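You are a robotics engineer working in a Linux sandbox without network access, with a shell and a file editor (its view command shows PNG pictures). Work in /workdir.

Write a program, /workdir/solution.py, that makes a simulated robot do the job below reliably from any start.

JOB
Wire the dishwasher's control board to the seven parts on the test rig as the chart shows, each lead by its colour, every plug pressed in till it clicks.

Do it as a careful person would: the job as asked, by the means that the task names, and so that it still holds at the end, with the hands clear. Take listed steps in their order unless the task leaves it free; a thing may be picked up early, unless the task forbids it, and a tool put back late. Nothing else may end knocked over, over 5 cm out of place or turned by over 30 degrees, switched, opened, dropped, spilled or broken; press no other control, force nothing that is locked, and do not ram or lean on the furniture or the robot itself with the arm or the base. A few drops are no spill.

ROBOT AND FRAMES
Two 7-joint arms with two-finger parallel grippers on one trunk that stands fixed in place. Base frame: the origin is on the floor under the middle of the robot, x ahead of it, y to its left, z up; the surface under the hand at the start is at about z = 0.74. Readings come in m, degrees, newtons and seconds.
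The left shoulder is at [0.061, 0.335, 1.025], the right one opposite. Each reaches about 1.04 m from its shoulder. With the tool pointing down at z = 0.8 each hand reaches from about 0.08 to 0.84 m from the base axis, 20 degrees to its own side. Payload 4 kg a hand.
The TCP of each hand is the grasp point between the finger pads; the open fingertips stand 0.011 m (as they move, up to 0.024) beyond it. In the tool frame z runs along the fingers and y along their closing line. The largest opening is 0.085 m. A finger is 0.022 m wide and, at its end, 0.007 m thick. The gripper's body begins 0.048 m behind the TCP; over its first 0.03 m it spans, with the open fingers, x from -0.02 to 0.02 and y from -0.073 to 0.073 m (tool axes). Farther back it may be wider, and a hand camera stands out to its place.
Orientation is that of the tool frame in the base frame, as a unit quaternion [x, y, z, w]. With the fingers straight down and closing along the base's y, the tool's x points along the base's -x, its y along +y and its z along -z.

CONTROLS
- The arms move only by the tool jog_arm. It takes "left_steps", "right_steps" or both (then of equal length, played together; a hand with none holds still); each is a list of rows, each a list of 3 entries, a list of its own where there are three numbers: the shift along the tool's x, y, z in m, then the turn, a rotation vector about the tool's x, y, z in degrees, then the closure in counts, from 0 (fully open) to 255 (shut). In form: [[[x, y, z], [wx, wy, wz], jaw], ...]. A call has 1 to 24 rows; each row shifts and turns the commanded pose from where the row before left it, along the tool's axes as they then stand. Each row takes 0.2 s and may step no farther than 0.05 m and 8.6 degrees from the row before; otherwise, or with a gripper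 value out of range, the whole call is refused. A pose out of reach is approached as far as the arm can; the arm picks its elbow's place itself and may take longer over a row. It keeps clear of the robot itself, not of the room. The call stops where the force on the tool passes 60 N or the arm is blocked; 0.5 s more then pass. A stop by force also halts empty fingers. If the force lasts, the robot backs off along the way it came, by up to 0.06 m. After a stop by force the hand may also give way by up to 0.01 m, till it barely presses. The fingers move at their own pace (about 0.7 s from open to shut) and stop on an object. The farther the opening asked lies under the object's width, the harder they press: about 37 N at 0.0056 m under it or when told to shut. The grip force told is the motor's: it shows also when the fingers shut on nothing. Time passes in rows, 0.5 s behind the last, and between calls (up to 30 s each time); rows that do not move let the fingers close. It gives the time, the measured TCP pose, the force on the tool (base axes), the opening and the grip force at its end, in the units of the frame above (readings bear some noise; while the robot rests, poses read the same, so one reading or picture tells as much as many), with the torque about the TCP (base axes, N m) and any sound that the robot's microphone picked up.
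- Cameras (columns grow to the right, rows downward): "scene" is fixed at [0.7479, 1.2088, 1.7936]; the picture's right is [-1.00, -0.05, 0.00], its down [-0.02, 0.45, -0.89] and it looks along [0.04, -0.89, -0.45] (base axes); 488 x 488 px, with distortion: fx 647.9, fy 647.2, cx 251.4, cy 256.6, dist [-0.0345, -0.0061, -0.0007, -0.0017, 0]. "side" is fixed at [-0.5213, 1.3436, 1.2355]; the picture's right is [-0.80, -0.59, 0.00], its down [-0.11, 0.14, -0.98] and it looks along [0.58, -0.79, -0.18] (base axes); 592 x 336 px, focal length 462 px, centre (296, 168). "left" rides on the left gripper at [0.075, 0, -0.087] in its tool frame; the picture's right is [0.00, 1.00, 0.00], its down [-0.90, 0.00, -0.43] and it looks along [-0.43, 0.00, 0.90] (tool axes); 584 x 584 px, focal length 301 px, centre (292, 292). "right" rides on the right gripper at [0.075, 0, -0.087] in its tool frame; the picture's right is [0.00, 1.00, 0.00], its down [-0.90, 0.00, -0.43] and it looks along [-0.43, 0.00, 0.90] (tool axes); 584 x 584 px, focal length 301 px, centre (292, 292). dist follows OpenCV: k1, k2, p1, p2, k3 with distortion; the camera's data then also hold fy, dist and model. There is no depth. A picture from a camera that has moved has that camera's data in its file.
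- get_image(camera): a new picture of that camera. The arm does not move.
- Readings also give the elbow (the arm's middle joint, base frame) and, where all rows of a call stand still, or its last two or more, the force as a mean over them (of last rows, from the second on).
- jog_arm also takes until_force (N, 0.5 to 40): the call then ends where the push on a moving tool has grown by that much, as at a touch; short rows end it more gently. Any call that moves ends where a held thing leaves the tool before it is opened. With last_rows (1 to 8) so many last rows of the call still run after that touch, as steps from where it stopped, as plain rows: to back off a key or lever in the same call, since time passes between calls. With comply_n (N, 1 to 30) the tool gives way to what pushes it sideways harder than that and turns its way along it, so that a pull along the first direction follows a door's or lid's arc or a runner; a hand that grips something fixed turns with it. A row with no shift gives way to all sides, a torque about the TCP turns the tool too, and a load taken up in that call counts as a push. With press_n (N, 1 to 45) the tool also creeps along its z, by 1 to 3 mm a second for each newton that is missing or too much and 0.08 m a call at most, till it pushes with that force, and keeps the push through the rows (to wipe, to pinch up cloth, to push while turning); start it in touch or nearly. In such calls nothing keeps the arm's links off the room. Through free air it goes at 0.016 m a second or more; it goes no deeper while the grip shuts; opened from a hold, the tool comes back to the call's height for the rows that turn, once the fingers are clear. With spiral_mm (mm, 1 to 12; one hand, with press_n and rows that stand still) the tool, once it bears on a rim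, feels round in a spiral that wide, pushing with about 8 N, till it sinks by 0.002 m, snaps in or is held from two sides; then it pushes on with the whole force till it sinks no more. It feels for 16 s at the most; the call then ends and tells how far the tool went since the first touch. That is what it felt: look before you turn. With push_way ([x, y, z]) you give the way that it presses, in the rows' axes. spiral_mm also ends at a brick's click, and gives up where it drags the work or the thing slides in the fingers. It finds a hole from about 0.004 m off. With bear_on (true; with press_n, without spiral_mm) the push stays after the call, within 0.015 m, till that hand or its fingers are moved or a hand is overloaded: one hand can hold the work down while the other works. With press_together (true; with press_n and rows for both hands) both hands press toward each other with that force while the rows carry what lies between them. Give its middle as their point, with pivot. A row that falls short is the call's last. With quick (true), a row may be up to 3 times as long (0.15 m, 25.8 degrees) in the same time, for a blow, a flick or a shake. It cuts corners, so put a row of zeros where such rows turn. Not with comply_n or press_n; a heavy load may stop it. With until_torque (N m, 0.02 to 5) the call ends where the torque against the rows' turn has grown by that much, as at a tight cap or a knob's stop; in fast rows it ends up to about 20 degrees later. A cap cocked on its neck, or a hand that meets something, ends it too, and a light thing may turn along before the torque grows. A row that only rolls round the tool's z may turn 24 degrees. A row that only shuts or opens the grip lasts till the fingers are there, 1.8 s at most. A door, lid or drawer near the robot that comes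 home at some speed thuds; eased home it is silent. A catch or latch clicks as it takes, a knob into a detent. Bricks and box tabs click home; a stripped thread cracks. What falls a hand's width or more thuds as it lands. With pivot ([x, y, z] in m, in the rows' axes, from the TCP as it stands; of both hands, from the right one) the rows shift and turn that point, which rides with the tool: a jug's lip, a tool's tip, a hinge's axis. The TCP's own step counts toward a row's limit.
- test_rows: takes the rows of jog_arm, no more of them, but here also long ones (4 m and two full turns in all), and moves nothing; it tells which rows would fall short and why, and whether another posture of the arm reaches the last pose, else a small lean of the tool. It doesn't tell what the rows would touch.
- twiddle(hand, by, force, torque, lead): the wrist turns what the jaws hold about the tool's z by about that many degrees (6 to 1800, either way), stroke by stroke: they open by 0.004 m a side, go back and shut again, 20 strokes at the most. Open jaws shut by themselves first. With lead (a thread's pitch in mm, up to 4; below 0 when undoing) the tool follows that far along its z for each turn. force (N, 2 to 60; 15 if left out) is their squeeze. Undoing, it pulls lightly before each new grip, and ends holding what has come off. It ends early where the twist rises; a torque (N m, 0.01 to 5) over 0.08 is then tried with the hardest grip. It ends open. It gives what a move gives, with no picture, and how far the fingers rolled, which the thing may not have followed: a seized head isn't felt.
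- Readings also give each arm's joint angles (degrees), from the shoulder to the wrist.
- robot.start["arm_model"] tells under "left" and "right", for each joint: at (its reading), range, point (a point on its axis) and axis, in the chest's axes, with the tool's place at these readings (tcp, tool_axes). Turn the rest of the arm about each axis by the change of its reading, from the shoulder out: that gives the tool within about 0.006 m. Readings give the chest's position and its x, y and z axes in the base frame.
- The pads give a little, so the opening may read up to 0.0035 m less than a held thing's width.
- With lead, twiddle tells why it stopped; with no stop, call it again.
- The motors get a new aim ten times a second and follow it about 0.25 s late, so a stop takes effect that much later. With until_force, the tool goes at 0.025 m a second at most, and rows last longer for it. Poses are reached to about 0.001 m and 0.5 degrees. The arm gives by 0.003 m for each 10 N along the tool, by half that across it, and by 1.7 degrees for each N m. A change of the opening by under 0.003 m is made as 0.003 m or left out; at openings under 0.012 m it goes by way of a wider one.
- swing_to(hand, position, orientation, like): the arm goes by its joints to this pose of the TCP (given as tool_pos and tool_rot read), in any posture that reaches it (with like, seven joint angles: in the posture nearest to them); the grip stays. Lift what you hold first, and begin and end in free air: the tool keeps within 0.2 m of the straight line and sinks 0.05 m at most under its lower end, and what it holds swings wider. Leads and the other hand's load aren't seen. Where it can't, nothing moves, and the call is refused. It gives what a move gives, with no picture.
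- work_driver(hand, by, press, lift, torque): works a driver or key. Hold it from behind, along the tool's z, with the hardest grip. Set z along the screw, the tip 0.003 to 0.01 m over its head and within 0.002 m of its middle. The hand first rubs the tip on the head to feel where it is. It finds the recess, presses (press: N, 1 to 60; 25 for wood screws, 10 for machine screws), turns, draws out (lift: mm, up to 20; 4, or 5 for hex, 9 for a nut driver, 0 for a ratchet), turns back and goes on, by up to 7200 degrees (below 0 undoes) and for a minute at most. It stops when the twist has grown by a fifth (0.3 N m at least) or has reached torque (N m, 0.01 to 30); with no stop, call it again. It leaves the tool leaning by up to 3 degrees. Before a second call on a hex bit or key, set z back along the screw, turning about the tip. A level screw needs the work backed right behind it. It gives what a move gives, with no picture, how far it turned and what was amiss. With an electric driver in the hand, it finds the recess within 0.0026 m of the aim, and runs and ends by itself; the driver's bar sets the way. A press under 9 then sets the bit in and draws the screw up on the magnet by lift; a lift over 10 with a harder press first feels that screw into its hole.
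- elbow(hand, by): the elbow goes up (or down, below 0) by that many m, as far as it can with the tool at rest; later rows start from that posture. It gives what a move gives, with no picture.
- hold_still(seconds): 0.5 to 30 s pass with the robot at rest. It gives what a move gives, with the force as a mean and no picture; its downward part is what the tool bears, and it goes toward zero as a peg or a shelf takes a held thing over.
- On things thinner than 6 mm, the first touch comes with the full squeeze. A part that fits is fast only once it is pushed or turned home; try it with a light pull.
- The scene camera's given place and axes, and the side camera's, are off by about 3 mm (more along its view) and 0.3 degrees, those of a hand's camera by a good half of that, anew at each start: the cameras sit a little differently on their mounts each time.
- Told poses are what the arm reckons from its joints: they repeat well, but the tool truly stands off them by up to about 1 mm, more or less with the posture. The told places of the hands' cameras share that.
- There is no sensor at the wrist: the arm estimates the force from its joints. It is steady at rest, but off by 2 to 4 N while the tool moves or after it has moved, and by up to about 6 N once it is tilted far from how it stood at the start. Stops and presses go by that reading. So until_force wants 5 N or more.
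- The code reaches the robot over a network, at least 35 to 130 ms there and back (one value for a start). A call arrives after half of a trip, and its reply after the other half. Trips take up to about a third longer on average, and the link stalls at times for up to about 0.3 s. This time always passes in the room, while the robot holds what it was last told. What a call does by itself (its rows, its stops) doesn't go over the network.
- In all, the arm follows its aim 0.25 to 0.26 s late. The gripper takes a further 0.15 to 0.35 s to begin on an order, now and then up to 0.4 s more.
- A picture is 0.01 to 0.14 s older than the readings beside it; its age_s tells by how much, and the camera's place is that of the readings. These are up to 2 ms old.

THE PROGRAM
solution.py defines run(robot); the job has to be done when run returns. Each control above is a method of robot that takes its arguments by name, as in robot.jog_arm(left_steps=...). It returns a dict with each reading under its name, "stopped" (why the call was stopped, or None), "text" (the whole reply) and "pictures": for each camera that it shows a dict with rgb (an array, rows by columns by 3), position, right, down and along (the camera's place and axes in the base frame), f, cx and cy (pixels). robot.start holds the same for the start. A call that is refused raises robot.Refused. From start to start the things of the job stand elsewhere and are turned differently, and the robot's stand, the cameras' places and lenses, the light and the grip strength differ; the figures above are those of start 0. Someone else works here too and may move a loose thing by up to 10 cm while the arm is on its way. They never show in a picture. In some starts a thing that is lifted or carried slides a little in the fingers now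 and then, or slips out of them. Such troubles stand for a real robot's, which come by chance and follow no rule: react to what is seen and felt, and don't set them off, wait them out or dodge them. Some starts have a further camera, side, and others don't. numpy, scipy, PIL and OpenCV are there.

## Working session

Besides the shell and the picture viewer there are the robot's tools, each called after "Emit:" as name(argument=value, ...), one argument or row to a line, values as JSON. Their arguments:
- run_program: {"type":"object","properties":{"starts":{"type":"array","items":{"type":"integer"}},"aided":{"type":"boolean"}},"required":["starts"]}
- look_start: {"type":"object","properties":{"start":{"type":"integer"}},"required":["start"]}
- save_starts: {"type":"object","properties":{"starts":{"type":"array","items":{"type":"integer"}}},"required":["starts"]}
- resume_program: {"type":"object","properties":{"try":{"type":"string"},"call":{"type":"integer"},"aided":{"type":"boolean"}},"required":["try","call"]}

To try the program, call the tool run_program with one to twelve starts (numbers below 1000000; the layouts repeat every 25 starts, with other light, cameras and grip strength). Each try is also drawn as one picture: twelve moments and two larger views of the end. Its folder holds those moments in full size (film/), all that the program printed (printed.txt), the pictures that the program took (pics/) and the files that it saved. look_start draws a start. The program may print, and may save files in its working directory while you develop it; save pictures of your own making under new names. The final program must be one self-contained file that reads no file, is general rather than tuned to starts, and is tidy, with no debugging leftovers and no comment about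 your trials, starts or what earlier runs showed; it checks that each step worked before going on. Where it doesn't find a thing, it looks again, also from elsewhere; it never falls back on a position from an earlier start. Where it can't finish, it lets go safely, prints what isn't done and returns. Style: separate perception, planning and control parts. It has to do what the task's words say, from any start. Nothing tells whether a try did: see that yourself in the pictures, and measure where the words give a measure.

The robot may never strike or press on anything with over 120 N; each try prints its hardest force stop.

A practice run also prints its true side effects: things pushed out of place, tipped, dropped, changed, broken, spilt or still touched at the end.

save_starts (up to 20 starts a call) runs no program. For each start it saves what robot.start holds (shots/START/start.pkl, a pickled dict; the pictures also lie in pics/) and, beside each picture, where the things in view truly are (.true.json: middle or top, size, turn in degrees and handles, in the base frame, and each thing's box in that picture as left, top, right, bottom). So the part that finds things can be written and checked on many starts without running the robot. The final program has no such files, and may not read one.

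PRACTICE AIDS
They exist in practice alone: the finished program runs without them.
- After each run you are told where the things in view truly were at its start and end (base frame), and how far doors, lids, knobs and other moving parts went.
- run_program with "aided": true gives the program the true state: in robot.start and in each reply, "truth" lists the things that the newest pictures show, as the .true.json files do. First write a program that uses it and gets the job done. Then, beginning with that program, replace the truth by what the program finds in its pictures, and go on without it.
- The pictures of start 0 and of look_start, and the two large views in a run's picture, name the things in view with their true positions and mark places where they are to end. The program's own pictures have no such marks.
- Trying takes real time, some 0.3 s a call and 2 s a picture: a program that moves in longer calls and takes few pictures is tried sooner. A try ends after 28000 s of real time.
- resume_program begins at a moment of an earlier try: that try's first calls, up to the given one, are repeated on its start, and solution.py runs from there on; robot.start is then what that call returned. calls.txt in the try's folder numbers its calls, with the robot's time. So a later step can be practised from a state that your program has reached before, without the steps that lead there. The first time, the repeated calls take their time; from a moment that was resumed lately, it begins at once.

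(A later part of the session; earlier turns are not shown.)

```bash
cd /workdir; cat src/d_plan.py src/e_control.py
```

```text
# ======================================================================================
# Planning
# ======================================================================================

OPEN, ROUND_HANGING, ROUND_BODY, ROUND_NOSE, ROUND_CORD, SHUT = 0, 150, 165, 185, 227, 255  # closures
BODY_GAP, NOSE_GAP = (0.0145, 0.0190), (0.0040, 0.0075)     # openings on a well held plug
SUNK = 0.006                            # a plug at most this high over its seat stands in the socket
SLANT = 33                              # of the right hand to a plug that it is to press in
WORKING = UPRIGHT @ turn(SLANT * Y)     # the right hand then; its camera looks straight down
CAMERA = Pose([0.075, 0, -0.087])       # in the tool frame
SHOULDER = {"left": np.array([0.061, 0.335, 1.025]), "right": np.array([0.061, -0.335, 1.025])}
WRIST, WRIST_REACH = 0.31, 0.712        # the wrist's distance behind the TCP, and its reach
LEFT_POSTURE = [-40, 66, -58, 93, 132, -58, -54]            # elbow out, forearm level
CRUISE = 0.96                           # a height at which fingertips clear the plugged leads
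PARKED = Pose([0.56, 0.25, 1.07], UPRIGHT @ np.array([-Z, -X, Y]).T)    # the left tool, out of the way
HANGING = np.array([0.047, 0, -0.244])  # a lead's free plug, from its upright one


def body_grasp(slant):
    """The right tool in a plug's frame, on the body's narrow sides, slant degrees off its length."""
    axes = turn(slant * Y)
    tips = -Z * (0.0025 + 0.011 * axes[0, 2]) + X * 0.004 * max(0, (slant - SLANT) / (90 - SLANT))
    return Pose(tips - TIP * axes[:, 2], axes)


def nose_grasp(droop):
    """The left tool in a plug's frame, from the side, on the flats of the nose."""
    axes = turn(droop * -X) @ np.array([-Z, -X, Y]).T
    corner = 0.0015 * Z + (0.013 - 0.0003 * droop) * Y
    return Pose(corner - 0.011 * axes[:, 0] - TIP * axes[:, 2], axes)


CATCH = Pose(0.001 * Z) @ nose_grasp(0)  # on a hanging plug, with a little more room


def reaches(pose, side):
    return np.linalg.norm(pose.apply(-WRIST * Z) - SHOULDER[side]) < WRIST_REACH


def within_reach(pose, side, axis=None):
    """The tool pose, turned about its fingertips (and this axis) till the wrist can get there."""
    tips = pose.apply(TIP * Z)
    if axis is None:
        axis = unit(np.cross(Z, SHOULDER[side] - tips))
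    leaning = [Pose(tips, turn(axis * angle) @ pose.R).along(-TIP * Z) for angle in range(36)]
    return next((lean for lean in leaning if reaches(lean, side)), leaning[-1])


def top_grasp(plug):
    """The right tool on a lying plug; where it has to lean, its lower finger stays off the tray."""
    grasp = within_reach(plug @ body_grasp(90), "right")
    return grasp.shifted(Z * abs(grasp.R[2, 1]) * 0.012)


def facing_left(plug):
    """Of a plug's two frames, half a turn apart, the one whose y points away from the left hand."""
    return plug if plug.R[1, 1] < 0 else plug @ Pose(R=turn(180 * Z))


def hanging_grasp(plug):
    """The left tool on a hanging plug's nose."""
    return within_reach(facing_left(plug) @ CATCH, "left", Z)


def presenting(plug, place, tool):
    """The shift and swivel of the right tool that bring the plug hanging from it to this place,
    turned as the left hand can take it best, and higher if that has to come from below."""
    def option(yaw):
        turned = facing_left(Pose(R=turn(yaw * Z) @ plug.R))
        from_below = max(0, turned.R[2, 1] - 0.1)
        move = Pose(place + Z * 0.26 * from_below, turn(yaw * Z)) @ Pose(-plug.p)
        cost = turned.angle(Pose(R=turn(8 * Z) @ UPRIGHT)) + 30 * from_below + 0.1 * abs(yaw) + 22 * (yaw != 0)
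        return cost + 200 * (abs(heading(move @ tool)) > 80 or not reaches(move @ tool, "right")), move

    return min(map(option, range(-90, 91, 10)), key=lambda o: o[0])[1]


def looking_from(place):
    """The right tool's pose that puts its camera at this place, looking down."""
    return within_reach(Pose(place, WORKING) @ CAMERA.inv(), "right")


def heading(pose):
    """How far the right tool is rolled from its working attitude, the way round that its wrist can go."""
    outward = pose.p - SHOULDER["right"]
    middle = np.degrees(np.arctan2(outward[1], outward[0]))
    return middle + (np.degrees(np.arctan2(pose.R[0, 1], -pose.R[1, 1])) - middle + 180) % 360 - 180


def raised(pose, height):
    """The right tool's pose at this height at least, drawn in as far as the arm needs."""
    pose = pose.shifted(Z * max(0, height - pose.p[2]))
    while not reaches(pose, "right"):
        pose = pose.shifted(0.005 * unit((SHOULDER["right"] - pose.p) * [1, 1, 0]))
    return pose


def halfway(start, goal):
    """The right tool between two poses."""
    z = unit(start.R[:, 2] + goal.R[:, 2])
    x = unit(np.cross(turn(Z * (heading(start) + heading(goal)) / 2) @ -Y, z))
    return Pose((start.p + goal.p) / 2, np.array([x, np.cross(z, x), z]).T)


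def route(start, goal):
    """The right tool's way up, across and down."""
    way = [raised(start, CRUISE), raised(goal, CRUISE)]
    if abs(heading(goal) - heading(start)) > 120:
        way.insert(1, halfway(*way))
    return way + [goal]


def straight_rows(start, goal, count, jaw):
    """The rows of jog_arm that lead from one pose to another."""
    shift, twist = (goal.p - start.p) / count, rotvec(start.R.T @ goal.R) / count
    return [[((start.R @ turn(twist * i)).T @ shift).tolist(), twist.tolist(), jaw] for i in range(count)]


class Layout:
    """The places of the work, which follow the rig."""

    def __init__(self, rig):
        self.rig = rig
        self.lying_height = rig.p[2] - TRAY_BELOW_RIG + BODY[1, 0]
        beside = rig.p[1] + 0.24
        self.regrip = Pose([0.61, beside, 1.10], turn(27 * Y) @ UPRIGHT)
        self.dangle = Pose([0.61, beside, 1.125], UPRIGHT)

    def seat(self, socket):
        """A plug's frame when it is home in this socket."""
        return self.rig @ Pose(SOCKETS[socket], UPRIGHT)

    def over_rig(self, side=0.0):
        """The right tool's pose for a look at all the sockets."""
        return looking_from(self.rig.apply([-0.03, side, 0.27]))

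    def lookouts(self, first):
        """The right tool's poses for a search of the table, beginning near this place."""
        middle = self.rig.p[1]
        sides = [middle + offset for offset in (0.3, -0.33, 0.43, -0.46, 0)]
        ys = [np.clip(first[1], sides[3], sides[2])] + sorted(sides, key=lambda y: abs(y - first[1]))
        return [looking_from([x, y, 1.03]) for x, y in zip((0.57, 0.66) * 3, ys)]

    def off_rig(self, points):
        """Whether these points lie on the table, clear of the rig and of the chart behind it."""
        local = self.rig.inv().apply(points)
        return (np.abs(local[..., 1]) > np.where(local[..., 0] < 0.23, 0.2, 0.25)) & (points[..., 0] > 0.53)


# ======================================================================================
# Control
# ======================================================================================

class Trouble(Exception):
    """A step did not work."""


class Hand:
    """One arm's latest readings and the plug that it holds: the right by the body, the left by the nose."""

    def __init__(self, side, ajar, gaps):
        self.side, self.ajar, self.gaps = side, ajar, gaps
        self.jaw = OPEN
        self.held = None                    # the plug's frame in the tool frame
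        self.camera_offset = np.zeros(3)

    def read(self, reply):
        side = self.side
        self.pose = Pose(reply[side + "_tool_pos"], Rotation.from_quat(reply[side + "_tool_rot"]).as_matrix())
        self.gap = reply[side + "_finger_gap"]
        if not self.gaps[0] < self.gap < self.gaps[1]:
            self.held = None

    @property
    def plug(self):
        if not self.held:
            raise Trouble(f"the {self.side} hand has lost the plug")
        return self.pose @ self.held

    def placing(self, plug):
        """The tool pose that puts the held plug at this frame."""
        return plug @ self.plug.inv() @ self.pose


class Arms:
    """The robot's calls, in terms of poses in the base frame."""

    def __init__(self, robot):
        self.robot = robot
        self.left, self.right = self.hands = Hand("left", ROUND_NOSE, NOSE_GAP), Hand("right", ROUND_BODY, BODY_GAP)
        self.clicks = 0
        self.note(robot.start)

    def note(self, reply):
        for hand in self.hands:
            if hand.side + "_tool_pos" in reply:
                hand.read(reply)
        sounds = [line for line in reply["text"].splitlines() if line.startswith("heard")]
        self.clicks += any("snap" in line or "click" in line for line in sounds)
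        return reply

    def call(self, control, **arguments):
        try:
            return self.note(getattr(self.robot, control)(**arguments))
        except self.robot.Refused as refusal:
            raise Trouble(f"{control} was refused: {refusal}") from refusal

    def move(self, goals, step=0.04, swivel=7.5, **options):
        """Takes each hand straight to its pose, in step with the other, as far as the arms reach."""
        def rows_left():
            return 1 + int(max(max(h.pose.distance(g) / step, h.pose.angle(g) / swivel) for h, g in goals.items()))

        for _ in range(0, rows_left(), 24):
            steps = {h.side + "_steps": straight_rows(h.pose, g, rows_left(), h.jaw)[:24] for h, g in goals.items()}
            stopped = self.call("jog_arm", **steps, **options)["stopped"]
            if stopped:
                raise Trouble(stopped)

    def go(self, ways, within=0.006, **options):
        """Takes each hand through its list of poses, makes up for what is missing, and checks the arrival."""
        def amiss(allowed):
            return {h: way[-1] for h, way in ways.items()
                    if h.pose.distance(way[-1]) > allowed or h.pose.angle(way[-1]) > 1 + 300 * allowed}

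        for goals in zip(*ways.values()):
            self.move(dict(zip(ways, goals)), **options)
        for allowed in (within, 1.5 * within):
            if amiss(allowed):
                self.move(amiss(allowed), **options)
        if amiss(within + 0.003):
            raise Trouble("a pose is out of reach")

    def swing(self, hand, pose, like):
        self.call("swing_to", hand=hand.side, position=pose.p.tolist(), like=like,
                  orientation=Rotation.from_matrix(pose.R).as_quat().tolist())

    def stay(self, hand, rows=1, **options):
        self.call("jog_arm", **{hand.side + "_steps": [[[0, 0, 0], [0, 0, 0], hand.jaw]] * rows}, **options)

    def grip(self, hand, jaw):
        hand.jaw = jaw
        self.stay(hand)

    def clasp(self, hand, held):
        """Shuts the hand on a plug that will then lie at this frame in it."""
        hand.held = held
        self.grip(hand, SHUT)
        if not hand.held:
            raise Trouble(f"the {hand.side} hand missed the plug")

    def let_go(self, hand, back):
        """Opens the hand and draws it back along its fingers, which hooks no lead."""
        if hand.jaw > hand.ajar:
            self.grip(hand, hand.ajar)
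        self.move({hand: hand.pose.along(-back * Z)}, step=0.025)

    def press(self, hand, force, lean=0.0, **options):
        """Pushes down with this force; leaning it towards the shoulder makes up for the arm's give."""
        way = unit(lean * unit((SHOULDER[hand.side] - hand.pose.p) * [1, 1, 0]) - Z)
        self.stay(hand, 6, press_n=force, push_way=(hand.pose.R.T @ way).tolist(), **options)

    def picture(self, hand):
        return self.call("get_image", camera=hand.side)["pictures"][hand.side]

    def view(self, hand, picture=None):
        return View(picture or self.picture(hand), hand.camera_offset, [(h.pose, h.gap) for h in self.hands])
```

```bash
cd /workdir; cat src/f_task.py; cat src/z_dev.py
```

```text
# ======================================================================================
# The job
# ======================================================================================

class Job:
    """Wires lead after lead.

    A lead's plugs lie flat but go in nose down. So the right hand picks one up, lends it to the
    left to take it anew from behind, and lets the lead dangle for the left to catch the other.
    It presses the first into its part, takes the second over and presses that into the board.
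    """

    ATTEMPTS = 7                            # for each lead

    def __init__(self, robot):
        self.arms = Arms(robot)
        self.left, self.right = self.arms.hands
        self.seated = {}                    # socket: the colour of the plug that has clicked into it
        self.last_handled = {}              # colour: about where its lead was last
        self.missed = []                    # the places of plugs that could not be gripped

    # ---- looking

    def prepare(self):
        """Brings the arms into their working postures, calibrates the cameras and finds the rig."""
        arms, left, right = self.arms, self.left, self.right
        first = arms.robot.start["pictures"]
        arms.swing(left, PARKED, LEFT_POSTURE)
        left.camera_offset = camera_offset([first["left"], arms.picture(left)])
        arms.go({right: [Pose([0.5, -0.42, 1.08], turn(-100 * Z) @ UPRIGHT), looking_from([0.60, -0.39, 1.22])]}, swivel=8.4)
        picture = arms.picture(right)
        right.camera_offset = camera_offset([first["right"], picture])
        self.overview = arms.view(right, picture)
        self.layout = Layout(self.find_rig())

    def find_rig(self):
        arms, right, names = self.arms, self.right, list(SOCKETS)
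        wide = self.overview
        for elsewhere in ([0.56, -0.28, 1.12], [0.64, -0.5, 1.12], [0.52, -0.4, 1.1]):
            rig, views = spot_rig(wide, names), [wide]
            for side in (0.06, -0.06):
                arms.go({right: [looking_from(rig.apply([0.02, side, 0.23]))]})
                views.append(arms.view(right))
            rig, contrast = fit_rig(views, rig, names, [0.002, 0.002, 0.003, 0.6])
            if np.median(contrast) >= OPEN_MOUTH:
                return rig
            arms.go({right: [looking_from(elsewhere)]})
            wide = arms.view(right)
        raise Trouble("the rig was not found")

    def look(self, pose):
        self.arms.go({self.right: route(self.right.pose, pose)})
        return self.arms.view(self.right)

    def best_plug(self, view, colour):
        """The plug to pick in this view: one that was missed the least, then the nearest."""
        plugs = lying_plugs(view, colour, self.layout.lying_height, self.layout.off_rig)
        return min(plugs, default=None, key=lambda p: (sum(np.linalg.norm(p.p - m) < 0.015 for m in self.missed), p.p[0]))

    def find_plug(self, colour):
        if colour not in self.last_handled and (plug := self.best_plug(self.overview, colour)):
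            return plug
        for pose in self.layout.lookouts(self.last_handled.get(colour, self.right.pose.p)):
            if plug := self.best_plug(self.look(pose), colour):
                return plug
        raise Trouble(f"no {colour} plug was found")

    def inspect(self):
        """Looks where the rig stands now and whether the plugs are still in; feels for those not seen."""
        view = self.look(self.layout.over_rig())
        self.layout = layout = Layout(follow_rig(view, self.layout.rig, self.seated))
        unseen = list(self.seated)
        for side in (0, 0.07, -0.07):
            if side and unseen:
                view = self.look(layout.over_rig(side))
            unseen = [socket for socket in unseen if not shows_plug(view, self.seated[socket], layout.seat(socket))]
        for socket in unseen:
            self.grasp_in(socket)
            self.arms.let_go(self.right, 0.11)

    # ---- getting a lead in hand

    def pick(self, colour):
        """The right hand takes a lying plug from above."""
        arms, right = self.arms, self.right
        disturbed = colour in self.last_handled
        plug = self.find_plug(colour)
        right.jaw = ROUND_BODY
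        for _ in range(3):
            aim, self.last_handled[colour] = plug, plug.p
            self.missed.append(aim.p)
            view = self.look(top_grasp(aim).along(-0.06 * Z))
            self.missed.pop()
            plug = self.best_plug(view, colour)
            if not plug:
                self.missed.append(aim.p)
                raise Trouble(f"the {colour} plug is not where it was seen")
            if plug.distance(aim) < 0.012 and plug.angle(aim) < 20:
                break
        grasp = top_grasp(plug)
        self.missed.append(plug.p)
        arms.go({right: [grasp.along(-0.025 * Z)]}, step=0.02, within=0.002)
        arms.go({right: [grasp]}, step=0.005, within=0.0015, until_force=12)
        held = right.pose.inv() @ plug
        arms.clasp(right, Pose(held.p * [1, 0, 1], turn(Y * np.degrees(np.arctan2(held.R[0, 2], held.R[2, 2])))))
        self.missed.pop()
        arms.move({right: right.pose.shifted(0.03 * Z)}, step=0.015)
        if disturbed:
            self.lift()

    def lift(self):
        """Lifts a lead that may be caught on something, and leaves it where it was if it is."""
        arms, right = self.arms, self.right
        start = right.pose
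        try:
            arms.move({right: raised(start, 1.12)}, until_force=12)
        except Trouble:
            if right.held:
                arms.move({right: start})
                arms.let_go(right, 0.08)
            raise

    def regrip(self, colour):
        """The left hand holds the plug by its nose while the right goes round to take it from behind."""
        arms, left, right, station = self.arms, self.left, self.right, self.layout.regrip
        goal = right.placing(station)
        lifted = raised(Pose(right.pose.p, halfway(right.pose, goal).R), 1.11)
        arms.go({right: [raised(right.pose, 0.9), lifted, goal]}, within=0.003)
        self.last_handled[colour] = station.p
        left.jaw = ROUND_NOSE
        arms.go({left: [(station @ nose_grasp(20)).along(-back * Z) for back in (0.14, 0.04)]})
        plug = self.see_held(right, colour, [0.003, 0.001, 0.003], [0, 6, 0])
        pinch = plug @ nose_grasp(20)
        arms.go({left: [pinch.along(-0.02 * Z), pinch]}, step=0.012, within=0.001)
        arms.clasp(left, nose_grasp(20).inv())
        arms.grip(right, ROUND_BODY)
        arms.go({right: [plug @ body_grasp(slant) for slant in (70, 50, SLANT)]}, within=0.001)
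        self.hand_over()

    def see_held(self, hand, colour, shift, twist):
        """Where the plug in this hand truly is, by both cameras."""
        views = [self.arms.view(h) for h in self.arms.hands]
        return fit_plug(views, colour, hand.plug, shift, twist)[0]

    def hand_over(self):
        self.arms.clasp(self.right, body_grasp(SLANT).inv())
        self.arms.let_go(self.left, 0.06)

    def dangle(self):
        """Lets the lead hang from the right hand; one that has been bent is tipped, to topple its loop."""
        right, station = self.right, self.layout.dangle
        way = [station]
        if right.plug.angle(self.layout.regrip) > 10:
            self.park()
            self.lift()
            way.insert(0, Pose(station.p + [0, 0.03, 0.06], turn([55, 35, 0]) @ UPRIGHT))
        self.arms.go({right: [right.placing(plug) for plug in way]})

    def catch(self, colour):
        """The left hand takes the dangling lead's free plug by the nose."""
        arms, left, right = self.arms, self.left, self.right
        self.dangle()
        expected = self.last_handled[colour] = place = self.layout.dangle.p + HANGING
        left.jaw = ROUND_HANGING
        for last in (False, False, True):
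            views = []
            for yaw in (25, 0):
                arms.go({left: [(Pose(expected, turn(yaw * Z) @ UPRIGHT) @ CATCH).along(-0.08 * Z)]})
                views.append(arms.view(left))
            plug = hanging_plug(views, colour, expected)
            if not plug:
                raise Trouble(f"the free {colour} plug was not seen")
            move = presenting(plug, place, right.pose)
            if last or (move @ plug).distance(plug) < 0.025 and move.angle(Pose()) < 1:
                break
            arms.move({right: move @ right.pose}, step=0.02, swivel=4)
            expected = move.apply(plug.p)
        arms.go({left: [hanging_grasp(plug).along(-back * Z) for back in (0.07, 0.03)]})
        plug, _ = fit_plug(views + [arms.view(left)], colour, plug, [0.001] * 3, [3, 3, 6])
        arms.go({left: [hanging_grasp(plug)]}, step=0.012, within=0.001)
        arms.clasp(left, CATCH.inv())

    def take(self, colour):
        """The right hand takes the plug that the left holds."""
        arms, left, right = self.arms, self.left, self.right
        ready = (left.plug @ body_grasp(SLANT)).along(-0.05 * Z)
        arms.go({right: [ready.shifted(Y * (right.pose.p[1] - ready.p[1])), ready]})
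        grasp = self.see_held(left, colour, [0.001, 0.003, 0.002], [7, 0, 0]) @ body_grasp(SLANT)
        arms.go({right: [grasp.along(-0.025 * Z), grasp]}, step=0.015, within=0.001)
        self.hand_over()

    def grasp_in(self, socket):
        """The right hand takes hold of the plug in this socket; if there is none, the socket is free."""
        arms, right = self.arms, self.right
        grasp = self.layout.seat(socket) @ body_grasp(SLANT)
        right.jaw = ROUND_BODY
        if right.pose.distance(grasp) > 0.04:
            arms.go({right: route(right.pose, grasp.shifted(0.035 * Z))})
        arms.go({right: [grasp]}, step=0.005, within=0.0015, until_force=12)
        right.held = body_grasp(SLANT).inv()
        arms.grip(right, SHUT)
        if right.gap < BODY_GAP[0]:
            self.seated.pop(socket, None)

    def unplug(self, socket):
        """Pulls the plug out of this socket."""
        self.grasp_in(socket)
        out = self.right.placing(self.layout.seat(socket).shifted(0.03 * Z))
        self.seated.pop(socket, None)
        self.arms.go({self.right: [out]}, step=0.005)

    # ---- plugging in

    def carry(self, socket):
        """Brings the right hand's plug over its socket; the left follows with the other plug, or parks."""
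        arms, left, right = self.arms, self.left, self.right
        for _ in range(2):
            seat = self.layout.seat(socket)
            above = right.placing(seat.along([-0.02, 0, -0.1]))
            if left.held:
                hover = within_reach(left.placing(Pose(seat.p + [-0.09, 0.105, 0.15], UPRIGHT)), "left", Z)
                if right.pose.p[2] > 1.05:
                    arms.move({left: left.pose.shifted(0.1 * Z), right: right.pose.shifted([0, -0.09, -0.04])})
                arms.go({left: [hover.shifted(0.05 * Z), hover], right: [above.shifted(0.06 * Z), above]})
            else:
                self.park()
                arms.go({right: [above]})
            self.layout = Layout(follow_rig(arms.view(right), self.layout.rig, self.seated))
            if self.layout.seat(socket).distance(seat) < 0.01:
                break

    def plug_in(self, colour, socket):
        """Feels the plug into the socket and presses till it clicks."""
        arms, right = self.arms, self.right
        seat = self.layout.seat(socket)
        for spiral in (4, 6, 8):
            arms.go({right: [right.placing(seat.shifted(0.03 * Z))]}, step=0.025)
            arms.go({right: [right.placing(seat.shifted(0.014 * Z))]}, step=0.01, within=0.001)
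            clicks = arms.clicks
            arms.press(right, 35, spiral_mm=spiral)
            if arms.clicks == clicks:
                arms.press(right, 30, lean=0.25)
                arms.press(right, 2, lean=0.25)
            if arms.clicks == clicks and right.plug.p[2] - seat.p[2] < SUNK:
                self.press_home(seat)
                if arms.clicks == clicks:
                    arms.grip(right, ROUND_BODY)
                    self.unplug(socket)
            if arms.clicks > clicks:
                self.seated[socket] = colour
                arms.let_go(right, 0.11)
                return
        raise Trouble(f"no click at {socket}")

    def press_home(self, seat):
        """Presses on the back of a plug that stands in its socket, where it cannot slide in the fingers."""
        arms, right = self.arms, self.right
        arms.grip(right, ROUND_BODY)
        arms.go({right: [seat.along([0.009, 0, -0.031]) @ body_grasp(SLANT)]}, step=0.01, within=0.001)
        arms.grip(right, ROUND_CORD)
        for force in (30, 45, 2):
            arms.press(right, force, lean=0.25)

    # ---- the whole

    def unwired(self, colour):
        return [socket for socket in CHART[colour] if socket not in self.seated]

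    def wire(self, colour):
        """Carries on with this lead from whatever the hands hold."""
        left, right = self.left, self.right
        while sockets := self.unwired(colour):
            if not right.held:
                if left.held:
                    self.take(colour)
                elif len(sockets) == 1:
                    self.unplug(*set(CHART[colour]) - set(sockets))
                else:
                    self.pick(colour)
            elif right.held.R[2, 2] < 0.6:
                self.regrip(colour)
            elif len(sockets) == 2 and not left.held:
                self.catch(colour)
            else:
                self.carry(sockets[0])
                self.plug_in(colour, sockets[0])

    def park(self):
        """Takes the empty left hand out of the way."""
        left = self.left
        if left.pose.distance(PARKED) > 0.02:
            if left.jaw == SHUT:
                self.arms.let_go(left, 0.06)
            self.arms.go({left: [left.pose.along(-0.08 * Z).shifted(0.05 * Z), PARKED]})

    def recover(self):
        """After a trouble: clears the empty hands away and, with both empty, looks the rig over."""
        arms, left, right = self.arms, self.left, self.right
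        if not right.held:
            arms.let_go(right, 0.11 if right.pose.p[2] < 0.86 else 0.04)
        if not left.held:
            self.park()
        if not left.held and not right.held:
            self.inspect()

    def put_down(self):
        """Lowers what the hands hold and lets go of it."""
        for hand, height in ((self.right, 0.83), (self.left, 0.88)):
            if hand.held:
                with suppress(Trouble):
                    self.arms.move({hand: hand.pose.shifted(Z * min(0, height - hand.pose.p[2]))}, until_force=10)
                with suppress(Trouble):
                    self.arms.let_go(hand, 0.11)

    def wire_all(self):
        attempts = dict.fromkeys(CHART, self.ATTEMPTS)
        troubled = False
        while waiting := [colour for colour in CHART if self.unwired(colour) and attempts[colour]]:
            colour = waiting[0]
            attempts[colour] -= 1
            try:
                if troubled:
                    self.recover()
                self.wire(colour)
                self.inspect()
                troubled = False
            except Trouble as trouble:
                print(f"{colour} lead: {trouble}")
                troubled = True
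            if not attempts[colour]:
                self.put_down()
        if troubled:
            self.recover()


def run(robot):
    job = Job(robot)
    try:
        job.prepare()
        job.wire_all()
    except Trouble as trouble:
        print(f"Stopped: {trouble}")
        job.put_down()
    for colour in CHART:
        if job.unwired(colour):
            print(f"Not done: the {colour} lead is not plugged into {' and '.join(job.unwired(colour))}.")


# ---- development logging (not part of the final program)
import pickle, builtins, traceback, time as _time
np.set_printoptions(precision=3, suppress=True, linewidth=250)
_LOG=[None]; _S={'n':0,'step':'','colour':'','truth':None,'rep':None,'calls':0,'t0':0}
def log(*a):
    if _LOG[0] is None: _LOG[0]=open('log.txt','w')
    builtins.print(*a,file=_LOG[0],flush=True)
def print(*a): log('PRINT',*a)
def snd(rep): return ' | '.join([l for l in rep['text'].split('\n') if l and l!='taken' and not l.startswith(('left_','right_','chest','time_s','head','left joints','right joints'))])[:300]
def _mm(v): return (np.asarray(v)*1e3).round(1)
_call=Arms.call
def _c(s,control,**k):
    _S['calls']+=1; _S['arms']=s
    r=_call(s,control,**k)
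    if 'time_s' in r and 'left_tool_pos' in r: _S['rep']=r
    if control=='get_image':
        _S['n']+=1; _S['truth']=r.get('truth')
        d={k:v for k,v in (_S['rep'] or s.robot.start).items() if k.startswith(('left_','right_','time'))}
        d.update(truth=r.get('truth'),off={h.side:h.camera_offset for h in s.hands},held={h.side:None if h.held is None else (h.held.p,h.held.R) for h in s.hands},step=_S['step'],colour=_S['colour'])
        d['pictures']={k:dict(v,rgb=cv2.imencode('.png',v['rgb'])[1]) for k,v in r['pictures'].items()}
        pickle.dump(d,open('p%03d.pkl'%_S['n'],'wb')); tx=''
        T=[t for t in _S['truth'] or [] if t['name']==_S['colour']+' harness plug']
        for h in s.hands:
            if h.held and T:
                e=min((np.array(t['centre'])-h.plug.apply([0,0,-.0072]) for t in T),key=np.linalg.norm)
                if np.linalg.norm(e)<.03: tx+=' inhand %s %s'%(h.side[0],_mm(h.plug.R.T@e))
        log('   pic',_S['n'],k['camera'][0],tx,snd(r) if 'heard' in r['text'] else '')
    else:
        for h in s.hands:
            if h.side+'_steps' in k or k.get('hand')==h.side:
                opts={x:k[x] for x in k if x in('press_n','spiral_mm','until_force')}
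                log('   mv',h.side[0],h.jaw,opts or '',_mm(h.pose.p),'q',np.array(r[h.side+'_joint angles']).astype(int),'f',np.array(r[h.side+'_wrist_force']).round(),'gap',h.gap,'plug %s'%_mm(h.plug.p) if h.held and 'press_n' in k else '','t',r['time_s'],'c',_S['calls'],snd(r))
    return r
Arms.call=_c
_view=Arms.view
def _v(s,*a,**k):
    v=_view(s,*a,**k); v.n=_S['n']; return v
Arms.view=_v
_fit_plug=fit_plug; _FITS=[]
def fit_plug(views,colour,guess,*a,**k):
    P,m=_fit_plug(views,colour,guess,*a,**k)
    T=[t for t in _S['truth'] or [] if t['name']==colour+' harness plug']; tx=''
    if T:
        t=min(T,key=lambda t:np.linalg.norm(P.apply([0,0,-.0072])-t['centre'])); tx='vs truth %s tilt %s yaw %s'%(_mm(P.apply([0,0,-.0072])-t['centre']),t.get('tilt'),t.get('yaw'))
    D=guess.inv()@P
    if (m>0.4 or _S['step']!='pick') and not (_S['step']=='catch' and a[1][0]>10): log('   fit',[v.n for v in views],'%.2f'%m,_mm(P.p),'d',_mm(D.p),rotvec(D.R).round(0),'rv %s'%rotvec(facing_left(P).R@UPRIGHT.T).round(0) if _S['step']=='catch' else '',tx)
    _FITS.append(dict(step=_S['step'],colour=colour,views=[v.n for v in views],guess=(guess.p,guess.R),fit=(P.p,P.R),m=m,args=(a,k))); pickle.dump(_FITS,open('fits.pkl','wb'))
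    return P,m
_fit_rig=fit_rig
def fit_rig(views,rig,names,*a,**k):
    r,c=_fit_rig(views,rig,names,*a,**k); log('   rig',_mm(r.p),'d',_mm(r.p-rig.p),rotvec(r.R)[2].round(2),c.round(1)); return r,c
def _step(name):
    f=getattr(Job,name)
    def g(self,*a,**k):
        _S['step']=name
        if a and isinstance(a[0],str) and a[0] in CHART: _S['colour']=a[0]
        log('==',name,*[x for x in a if isinstance(x,str)],'| t',_S['rep'] and _S['rep']['time_s'],'call',_S['calls'],'wall',int(_time.time()-_S['t0']))
        if hasattr(self,'layout'): pickle.dump(dict(seated=self.seated,rig=(self.layout.rig.p,self.layout.rig.R),last=self.last_handled,hands={h.side:(h.jaw,h.camera_offset,h.held and (h.held.p,h.held.R)) for h in self.arms.hands}),open('s%04d.pkl'%_S['calls'],'wb'))
        try: return f(self,*a,**k)
        except Trouble as e: log('!! TROUBLE',name,e); raise
    setattr(Job,name,g)
for _n in 'prepare pick regrip catch carry plug_in take unplug grasp_in press_home lift inspect recover put_down'.split():
    if hasattr(Job,_n): _step(_n)
_run=run
def run(robot):
    _S['t0']=_time.time()
    try: _run(robot)
    except Exception: log(traceback.format_exc()); builtins.print(traceback.format_exc()[-200:])
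    log('END wall',int(_time.time()-_S['t0']))
```

```bash
cd /workdir; cat x2.py; cat sm.py; cat lg.sh; cat inj.py; cat mkinj.py; cat mock.py
```

```text
def _trials(self,colour,socket):
    arms,R=self.arms,self.right
    seat=self.layout.seat(socket); G=body_grasp(SLANT)
    def st():
        f=_S['rep']['right_wrist_force']; d=(R.pose@G.inv()).p-seat.p
        return 'h%.1f d%.1f,%.1f a%.1f f%d,%d,%d'%(d[2]*1e3,d[0]*1e3,d[1]*1e3,R.pose.angle(seat@G),*f)
    def over(dx,dy):
        s=seat.shifted([dx/1e3,dy/1e3,0])
        arms.go({R:[s.shifted(.025*Z)@G]}); arms.go({R:[s.shifted(.013*Z)@G]},step=.01,within=.0007)
    def reset(c):
        for k in range(3):
            if arms.clicks>c: break
            if k: 
                if R.plug.p[2]-seat.p[2]<.005:
                    arms.grip(R,ROUND_BODY); arms.go({R:[seat.shifted(.004*Z)@G]},within=.001); arms.clasp(R,G.inv())
            over(0,0); arms.press(R,10)
            if R.plug.p[2]-seat.p[2]>.008: arms.press(R,35,spiral_mm=4)
            if arms.clicks==c: arms.press(R,40,lean=.15)
            arms.press(R,2,lean=.15)
        arms.grip(R,ROUND_BODY); arms.go({R:[seat@G]},within=.0007); arms.clasp(R,G.inv())
        try: arms.go({R:[seat.shifted(.025*Z)@G]},step=.005)
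        except Trouble: pass
    reset(arms.clicks)
    for dx,dy in [(0,0),(1.3,0),(-1.3,0),(0,1.3),(-1,-1),(2.2,0),(-2.2,0)]:
        for S in 'ABC':
            over(dx,dy); c=arms.clicks; out=[]
            try:
                arms.press(R,12); out.append(st())
                if S=='A': arms.press(R,35,lean=.15)
                if S=='B': arms.press(R,35,comply_n=3)
                if S=='C': arms.call('jog_arm',right_steps=[[(R.pose.R.T@(-.0015*Z)).tolist(),[0,0,0],SHUT]]*20,comply_n=3,until_force=25)
                out.append(st()+('*' if arms.clicks>c else ' NO'))
            except Trouble as e: out.append(str(e)[:100])
            arms.press(R,2)
            log('TRIAL',S,(dx,dy),' | '.join(out))
            reset(c)
    raise SystemExit
Job.plug_in=_trials
_run3=run
def run(robot):
    try: _run3(robot)
    except SystemExit: pass
Job.ATTEMPTS=1
for _c_ in list(CHART)[1:]: del CHART[_c_]
import sys,re
ab=dict(prepare='',pick='P',regrip='G',catch='C',carry='',plug_in='I',take='T',unplug='U',grasp_in='s',press_home='H',lift='L',inspect='.',recover='r',put_down='D')
lim=int(sys.argv[2])
for s in sys.argv[3:]:
    out=''; col=None; c=0
    for l in open(f'/workdir/runs/{sys.argv[1]}_start{s}/log.txt'):
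        m=re.search(r' c (\d+)',l)
        if m: c=int(m[1])
        if l.startswith('=='):
            w=l.split()
            if w[2] in 'purple orange green yellow blue red black'.split() and w[2]!=col: col=w[2]; out+=' '+col[:3]+':'
            out+=ab.get(w[1],w[1][:2])
        elif l.startswith('##'): out+='#'
        elif l.startswith('PRINT'):
            t=re.sub(r'PRINT (\w+ lead: )?|stopped in row \d+ |; the commanded.*| hand|the ','',l.strip()); out+='[%d %s]'%(c,t[:38])
        elif 'heard' in l and (h:=re.findall(r'heard: ([^|\n]*)',l)[0].strip())!='snap': out+='{%d %s}'%(c,h)
        elif "'press_n': 30" in l: out+='~'
        elif l.startswith('Traceback'): out+=' CRASH'
    print(s,out[:lim],'\n')
#!/bin/bash
# lg.sh RUN START FROM_PATTERN NLINES
grep -A${4:-30} -m1 -E "$3" runs/$1_start$2/log.txt | sed -E 's/ +/ /g; s/\[ /[/g; s/the right tool went since the first touch://; s/stopped in row . \(right hand\): it sank.*//' | cut -c1-${5:-200}


# ---- dev: forced drops, to exercise the recoveries. (colour, step, nth entry into the step, nth jog in it, hand)
_PLANS=PLANS_HERE
_I={'plan':[],'entry':{},'jog':0}
def _count(name):
    f=getattr(Job,name)
    def g(self,*a,**k):
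        col=a[0] if a and a[0] in CHART else _S['colour']
        _I['entry'][col,name]=_I['entry'].get((col,name),0)+1; _I['jog']=0
        return f(self,*a,**k)
    setattr(Job,name,g)
for _n in 'pick regrip catch carry plug_in take unplug'.split(): _count(_n)
_move=Arms.move
def _m(s,*a,**k):
    _move(s,*a,**k); _I['jog']+=1
    for it in list(_I['plan']):
        c,st,n,j,side=it
        if (c,st,n,j)==(_S['colour'],_S['step'],_I['entry'].get((c,st)),_I['jog']):
            _I['plan'].remove(it); log('## FORCED DROP',it)
            for h in s.hands:
                if h.side[0] in side: s.grip(h,120); s.stay(h,3); s.grip(h,SHUT)
            raise Trouble('forced drop')
Arms.move=_m
_press=Arms.press
def _p(s,hand,force,**k):
    for it in _I['plan']:
        if it[0]==_S['colour'] and it[1]=='weak' and (_S['step']!='press_home' or it[2]>0):
            if _S['step']=='press_home' and force==2: _I['plan'][_I['plan'].index(it)]=(it[0],'done',0,0,0)
            force=min(force,12)
    _press(s,hand,force,**k)
Arms.press=_p
_run2=run
def run(robot):
    _I['plan']=list(_PLANS.get(int(round(robot.start['right_tool_pos'][1]*-1e4)),[]))
    _run2(robot)
import sys
from tools import *
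def mk(plans):
    P={int(round(st(i)['right_tool_pos'][1]*-1e4)):v for i,v in plans.items()}
    open('inj_now.py','w').write(open('inj.py').read().replace('PLANS_HERE',repr(P)))
# kinematic smoke test: python3 mock.py N  (random misses, drops, failed looks)
import sys,os,random,numpy as np
sys.path.insert(0,'/workdir'); import solution as S
from tools import *
from scipy.spatial.transform import Rotation as Ro
os.makedirs('/tmp/mock',exist_ok=True); os.chdir('/tmp/mock')
class R:
    class Refused(Exception): pass
    def __init__(s,seed,p):
        s.start=st(0); s.r=random.Random(seed); s.p=p; s.t=0; s.low=9
        s.P={h:S.Pose(s.start[h+'_tool_pos'],Ro.from_quat(s.start[h+'_tool_rot']).as_matrix()) for h in('left','right')}; s.g={'left':.085,'right':.085}; s.j={'left':0,'right':0}
    def rep(s,stop=None,text=''):
        d=dict(stopped=stop,text=text,time_s=round(s.t,1))
        for h in s.P: d.update({h+'_tool_pos':s.P[h].p,h+'_tool_rot':Ro.from_matrix(s.P[h].R).as_quat(),h+'_finger_gap':s.g[h],h+'_wrist_force':[0,0,0],h+'_joint angles':[0]*7})
        return d
    def swing_to(s,hand,position,orientation,like=None): s.P[hand]=S.Pose(position,Ro.from_quat(orientation).as_matrix()); return s.rep()
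    def get_image(s,camera): return dict(text='',stopped=None,pictures={camera:dict(s.start['pictures'][camera],rgb=np.zeros((20,20,3),np.uint8))})
    def jog_arm(s,left_steps=None,right_steps=None,**k):
        stop=None; text=''
        assert not(left_steps and right_steps) or len(left_steps)==len(right_steps)
        for h,rows in(('left',left_steps),('right',right_steps)):
            if rows is None: continue
            assert 0<len(rows)<=24; s.t+=.2*len(rows)+.6
            for a,w,j in rows:
                assert np.linalg.norm(a)<=.05 and np.linalg.norm(w)<=8.6
                s.P[h]=s.P[h]@S.Pose(a,S.turn(w))
                if j!=s.j[h]: s.j[h]=j; s.g[h]=(0 if s.r.random()<s.p*2 else .006 if h=='left' else .0168) if j==255 else .085*(1-j/255)
                s.low=min(s.low,s.P[h].apply([0,0,.0245])[2])
            if s.j[h]==255 and s.g[h]>0 and s.r.random()<s.p/3: s.g[h]=0; stop='the held thing left the tool'
            if k.get('spiral_mm'): s.P[h]=s.P[h].shifted([0,0,-s.r.choice([.004,.01,.01])])
            if k.get('press_n',0)>30 and s.r.random()>s.p*4: text='heard: snap'
        if s.r.random()<s.p/20: stop='blocked'
        return s.rep(stop,text)
class V:
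    n=0
    def __init__(s,*a): pass
rig=S.Pose([.58,-.39,.78])
S.View=V; S.camera_offset=lambda p:np.zeros(3); S.spot_rig=lambda *a:rig; S.fit_rig=lambda *a:(rig,np.ones(14)); S.follow_rig=lambda v,r,*a,**k:r
def fp(v,c,g,*a,**k): return g,1.0
S.fit_plug=fp
for seed in range(int(sys.argv[1])):
    r=R(seed,[0,.03,.1][min(seed,1+seed%2)])
    S.shows_plug=lambda *a:r.r.random()>r.p*3
    S.lying_plugs=lambda v,c,*a,**k:[] if r.r.random()<r.p*3 else [S.lying([.68,-.1,.75],-90) if c in'yellow green purple orange' else S.lying([.68,-.66,.75],90)]
    S.hanging_plug=lambda v,c,g,*a:None if r.r.random()<r.p*2 else S.Pose(g+[r.r.choice([0,0,.04]),0,0],S.turn([r.r.choice([0,0,35,-35]),r.r.choice([0,30]),r.r.choice([10,20,-60])])@S.UPRIGHT)
    out=[]; S.print=lambda *a:out.append(a[0])
    (getattr(S,'_run',S.run))(r); 
    print(seed,'t',int(r.t),'low %.3f'%r.low,'troubles',sum('lead:' in o for o in out),[o[:40] for o in out if 'lead:' not in o][:2])
```

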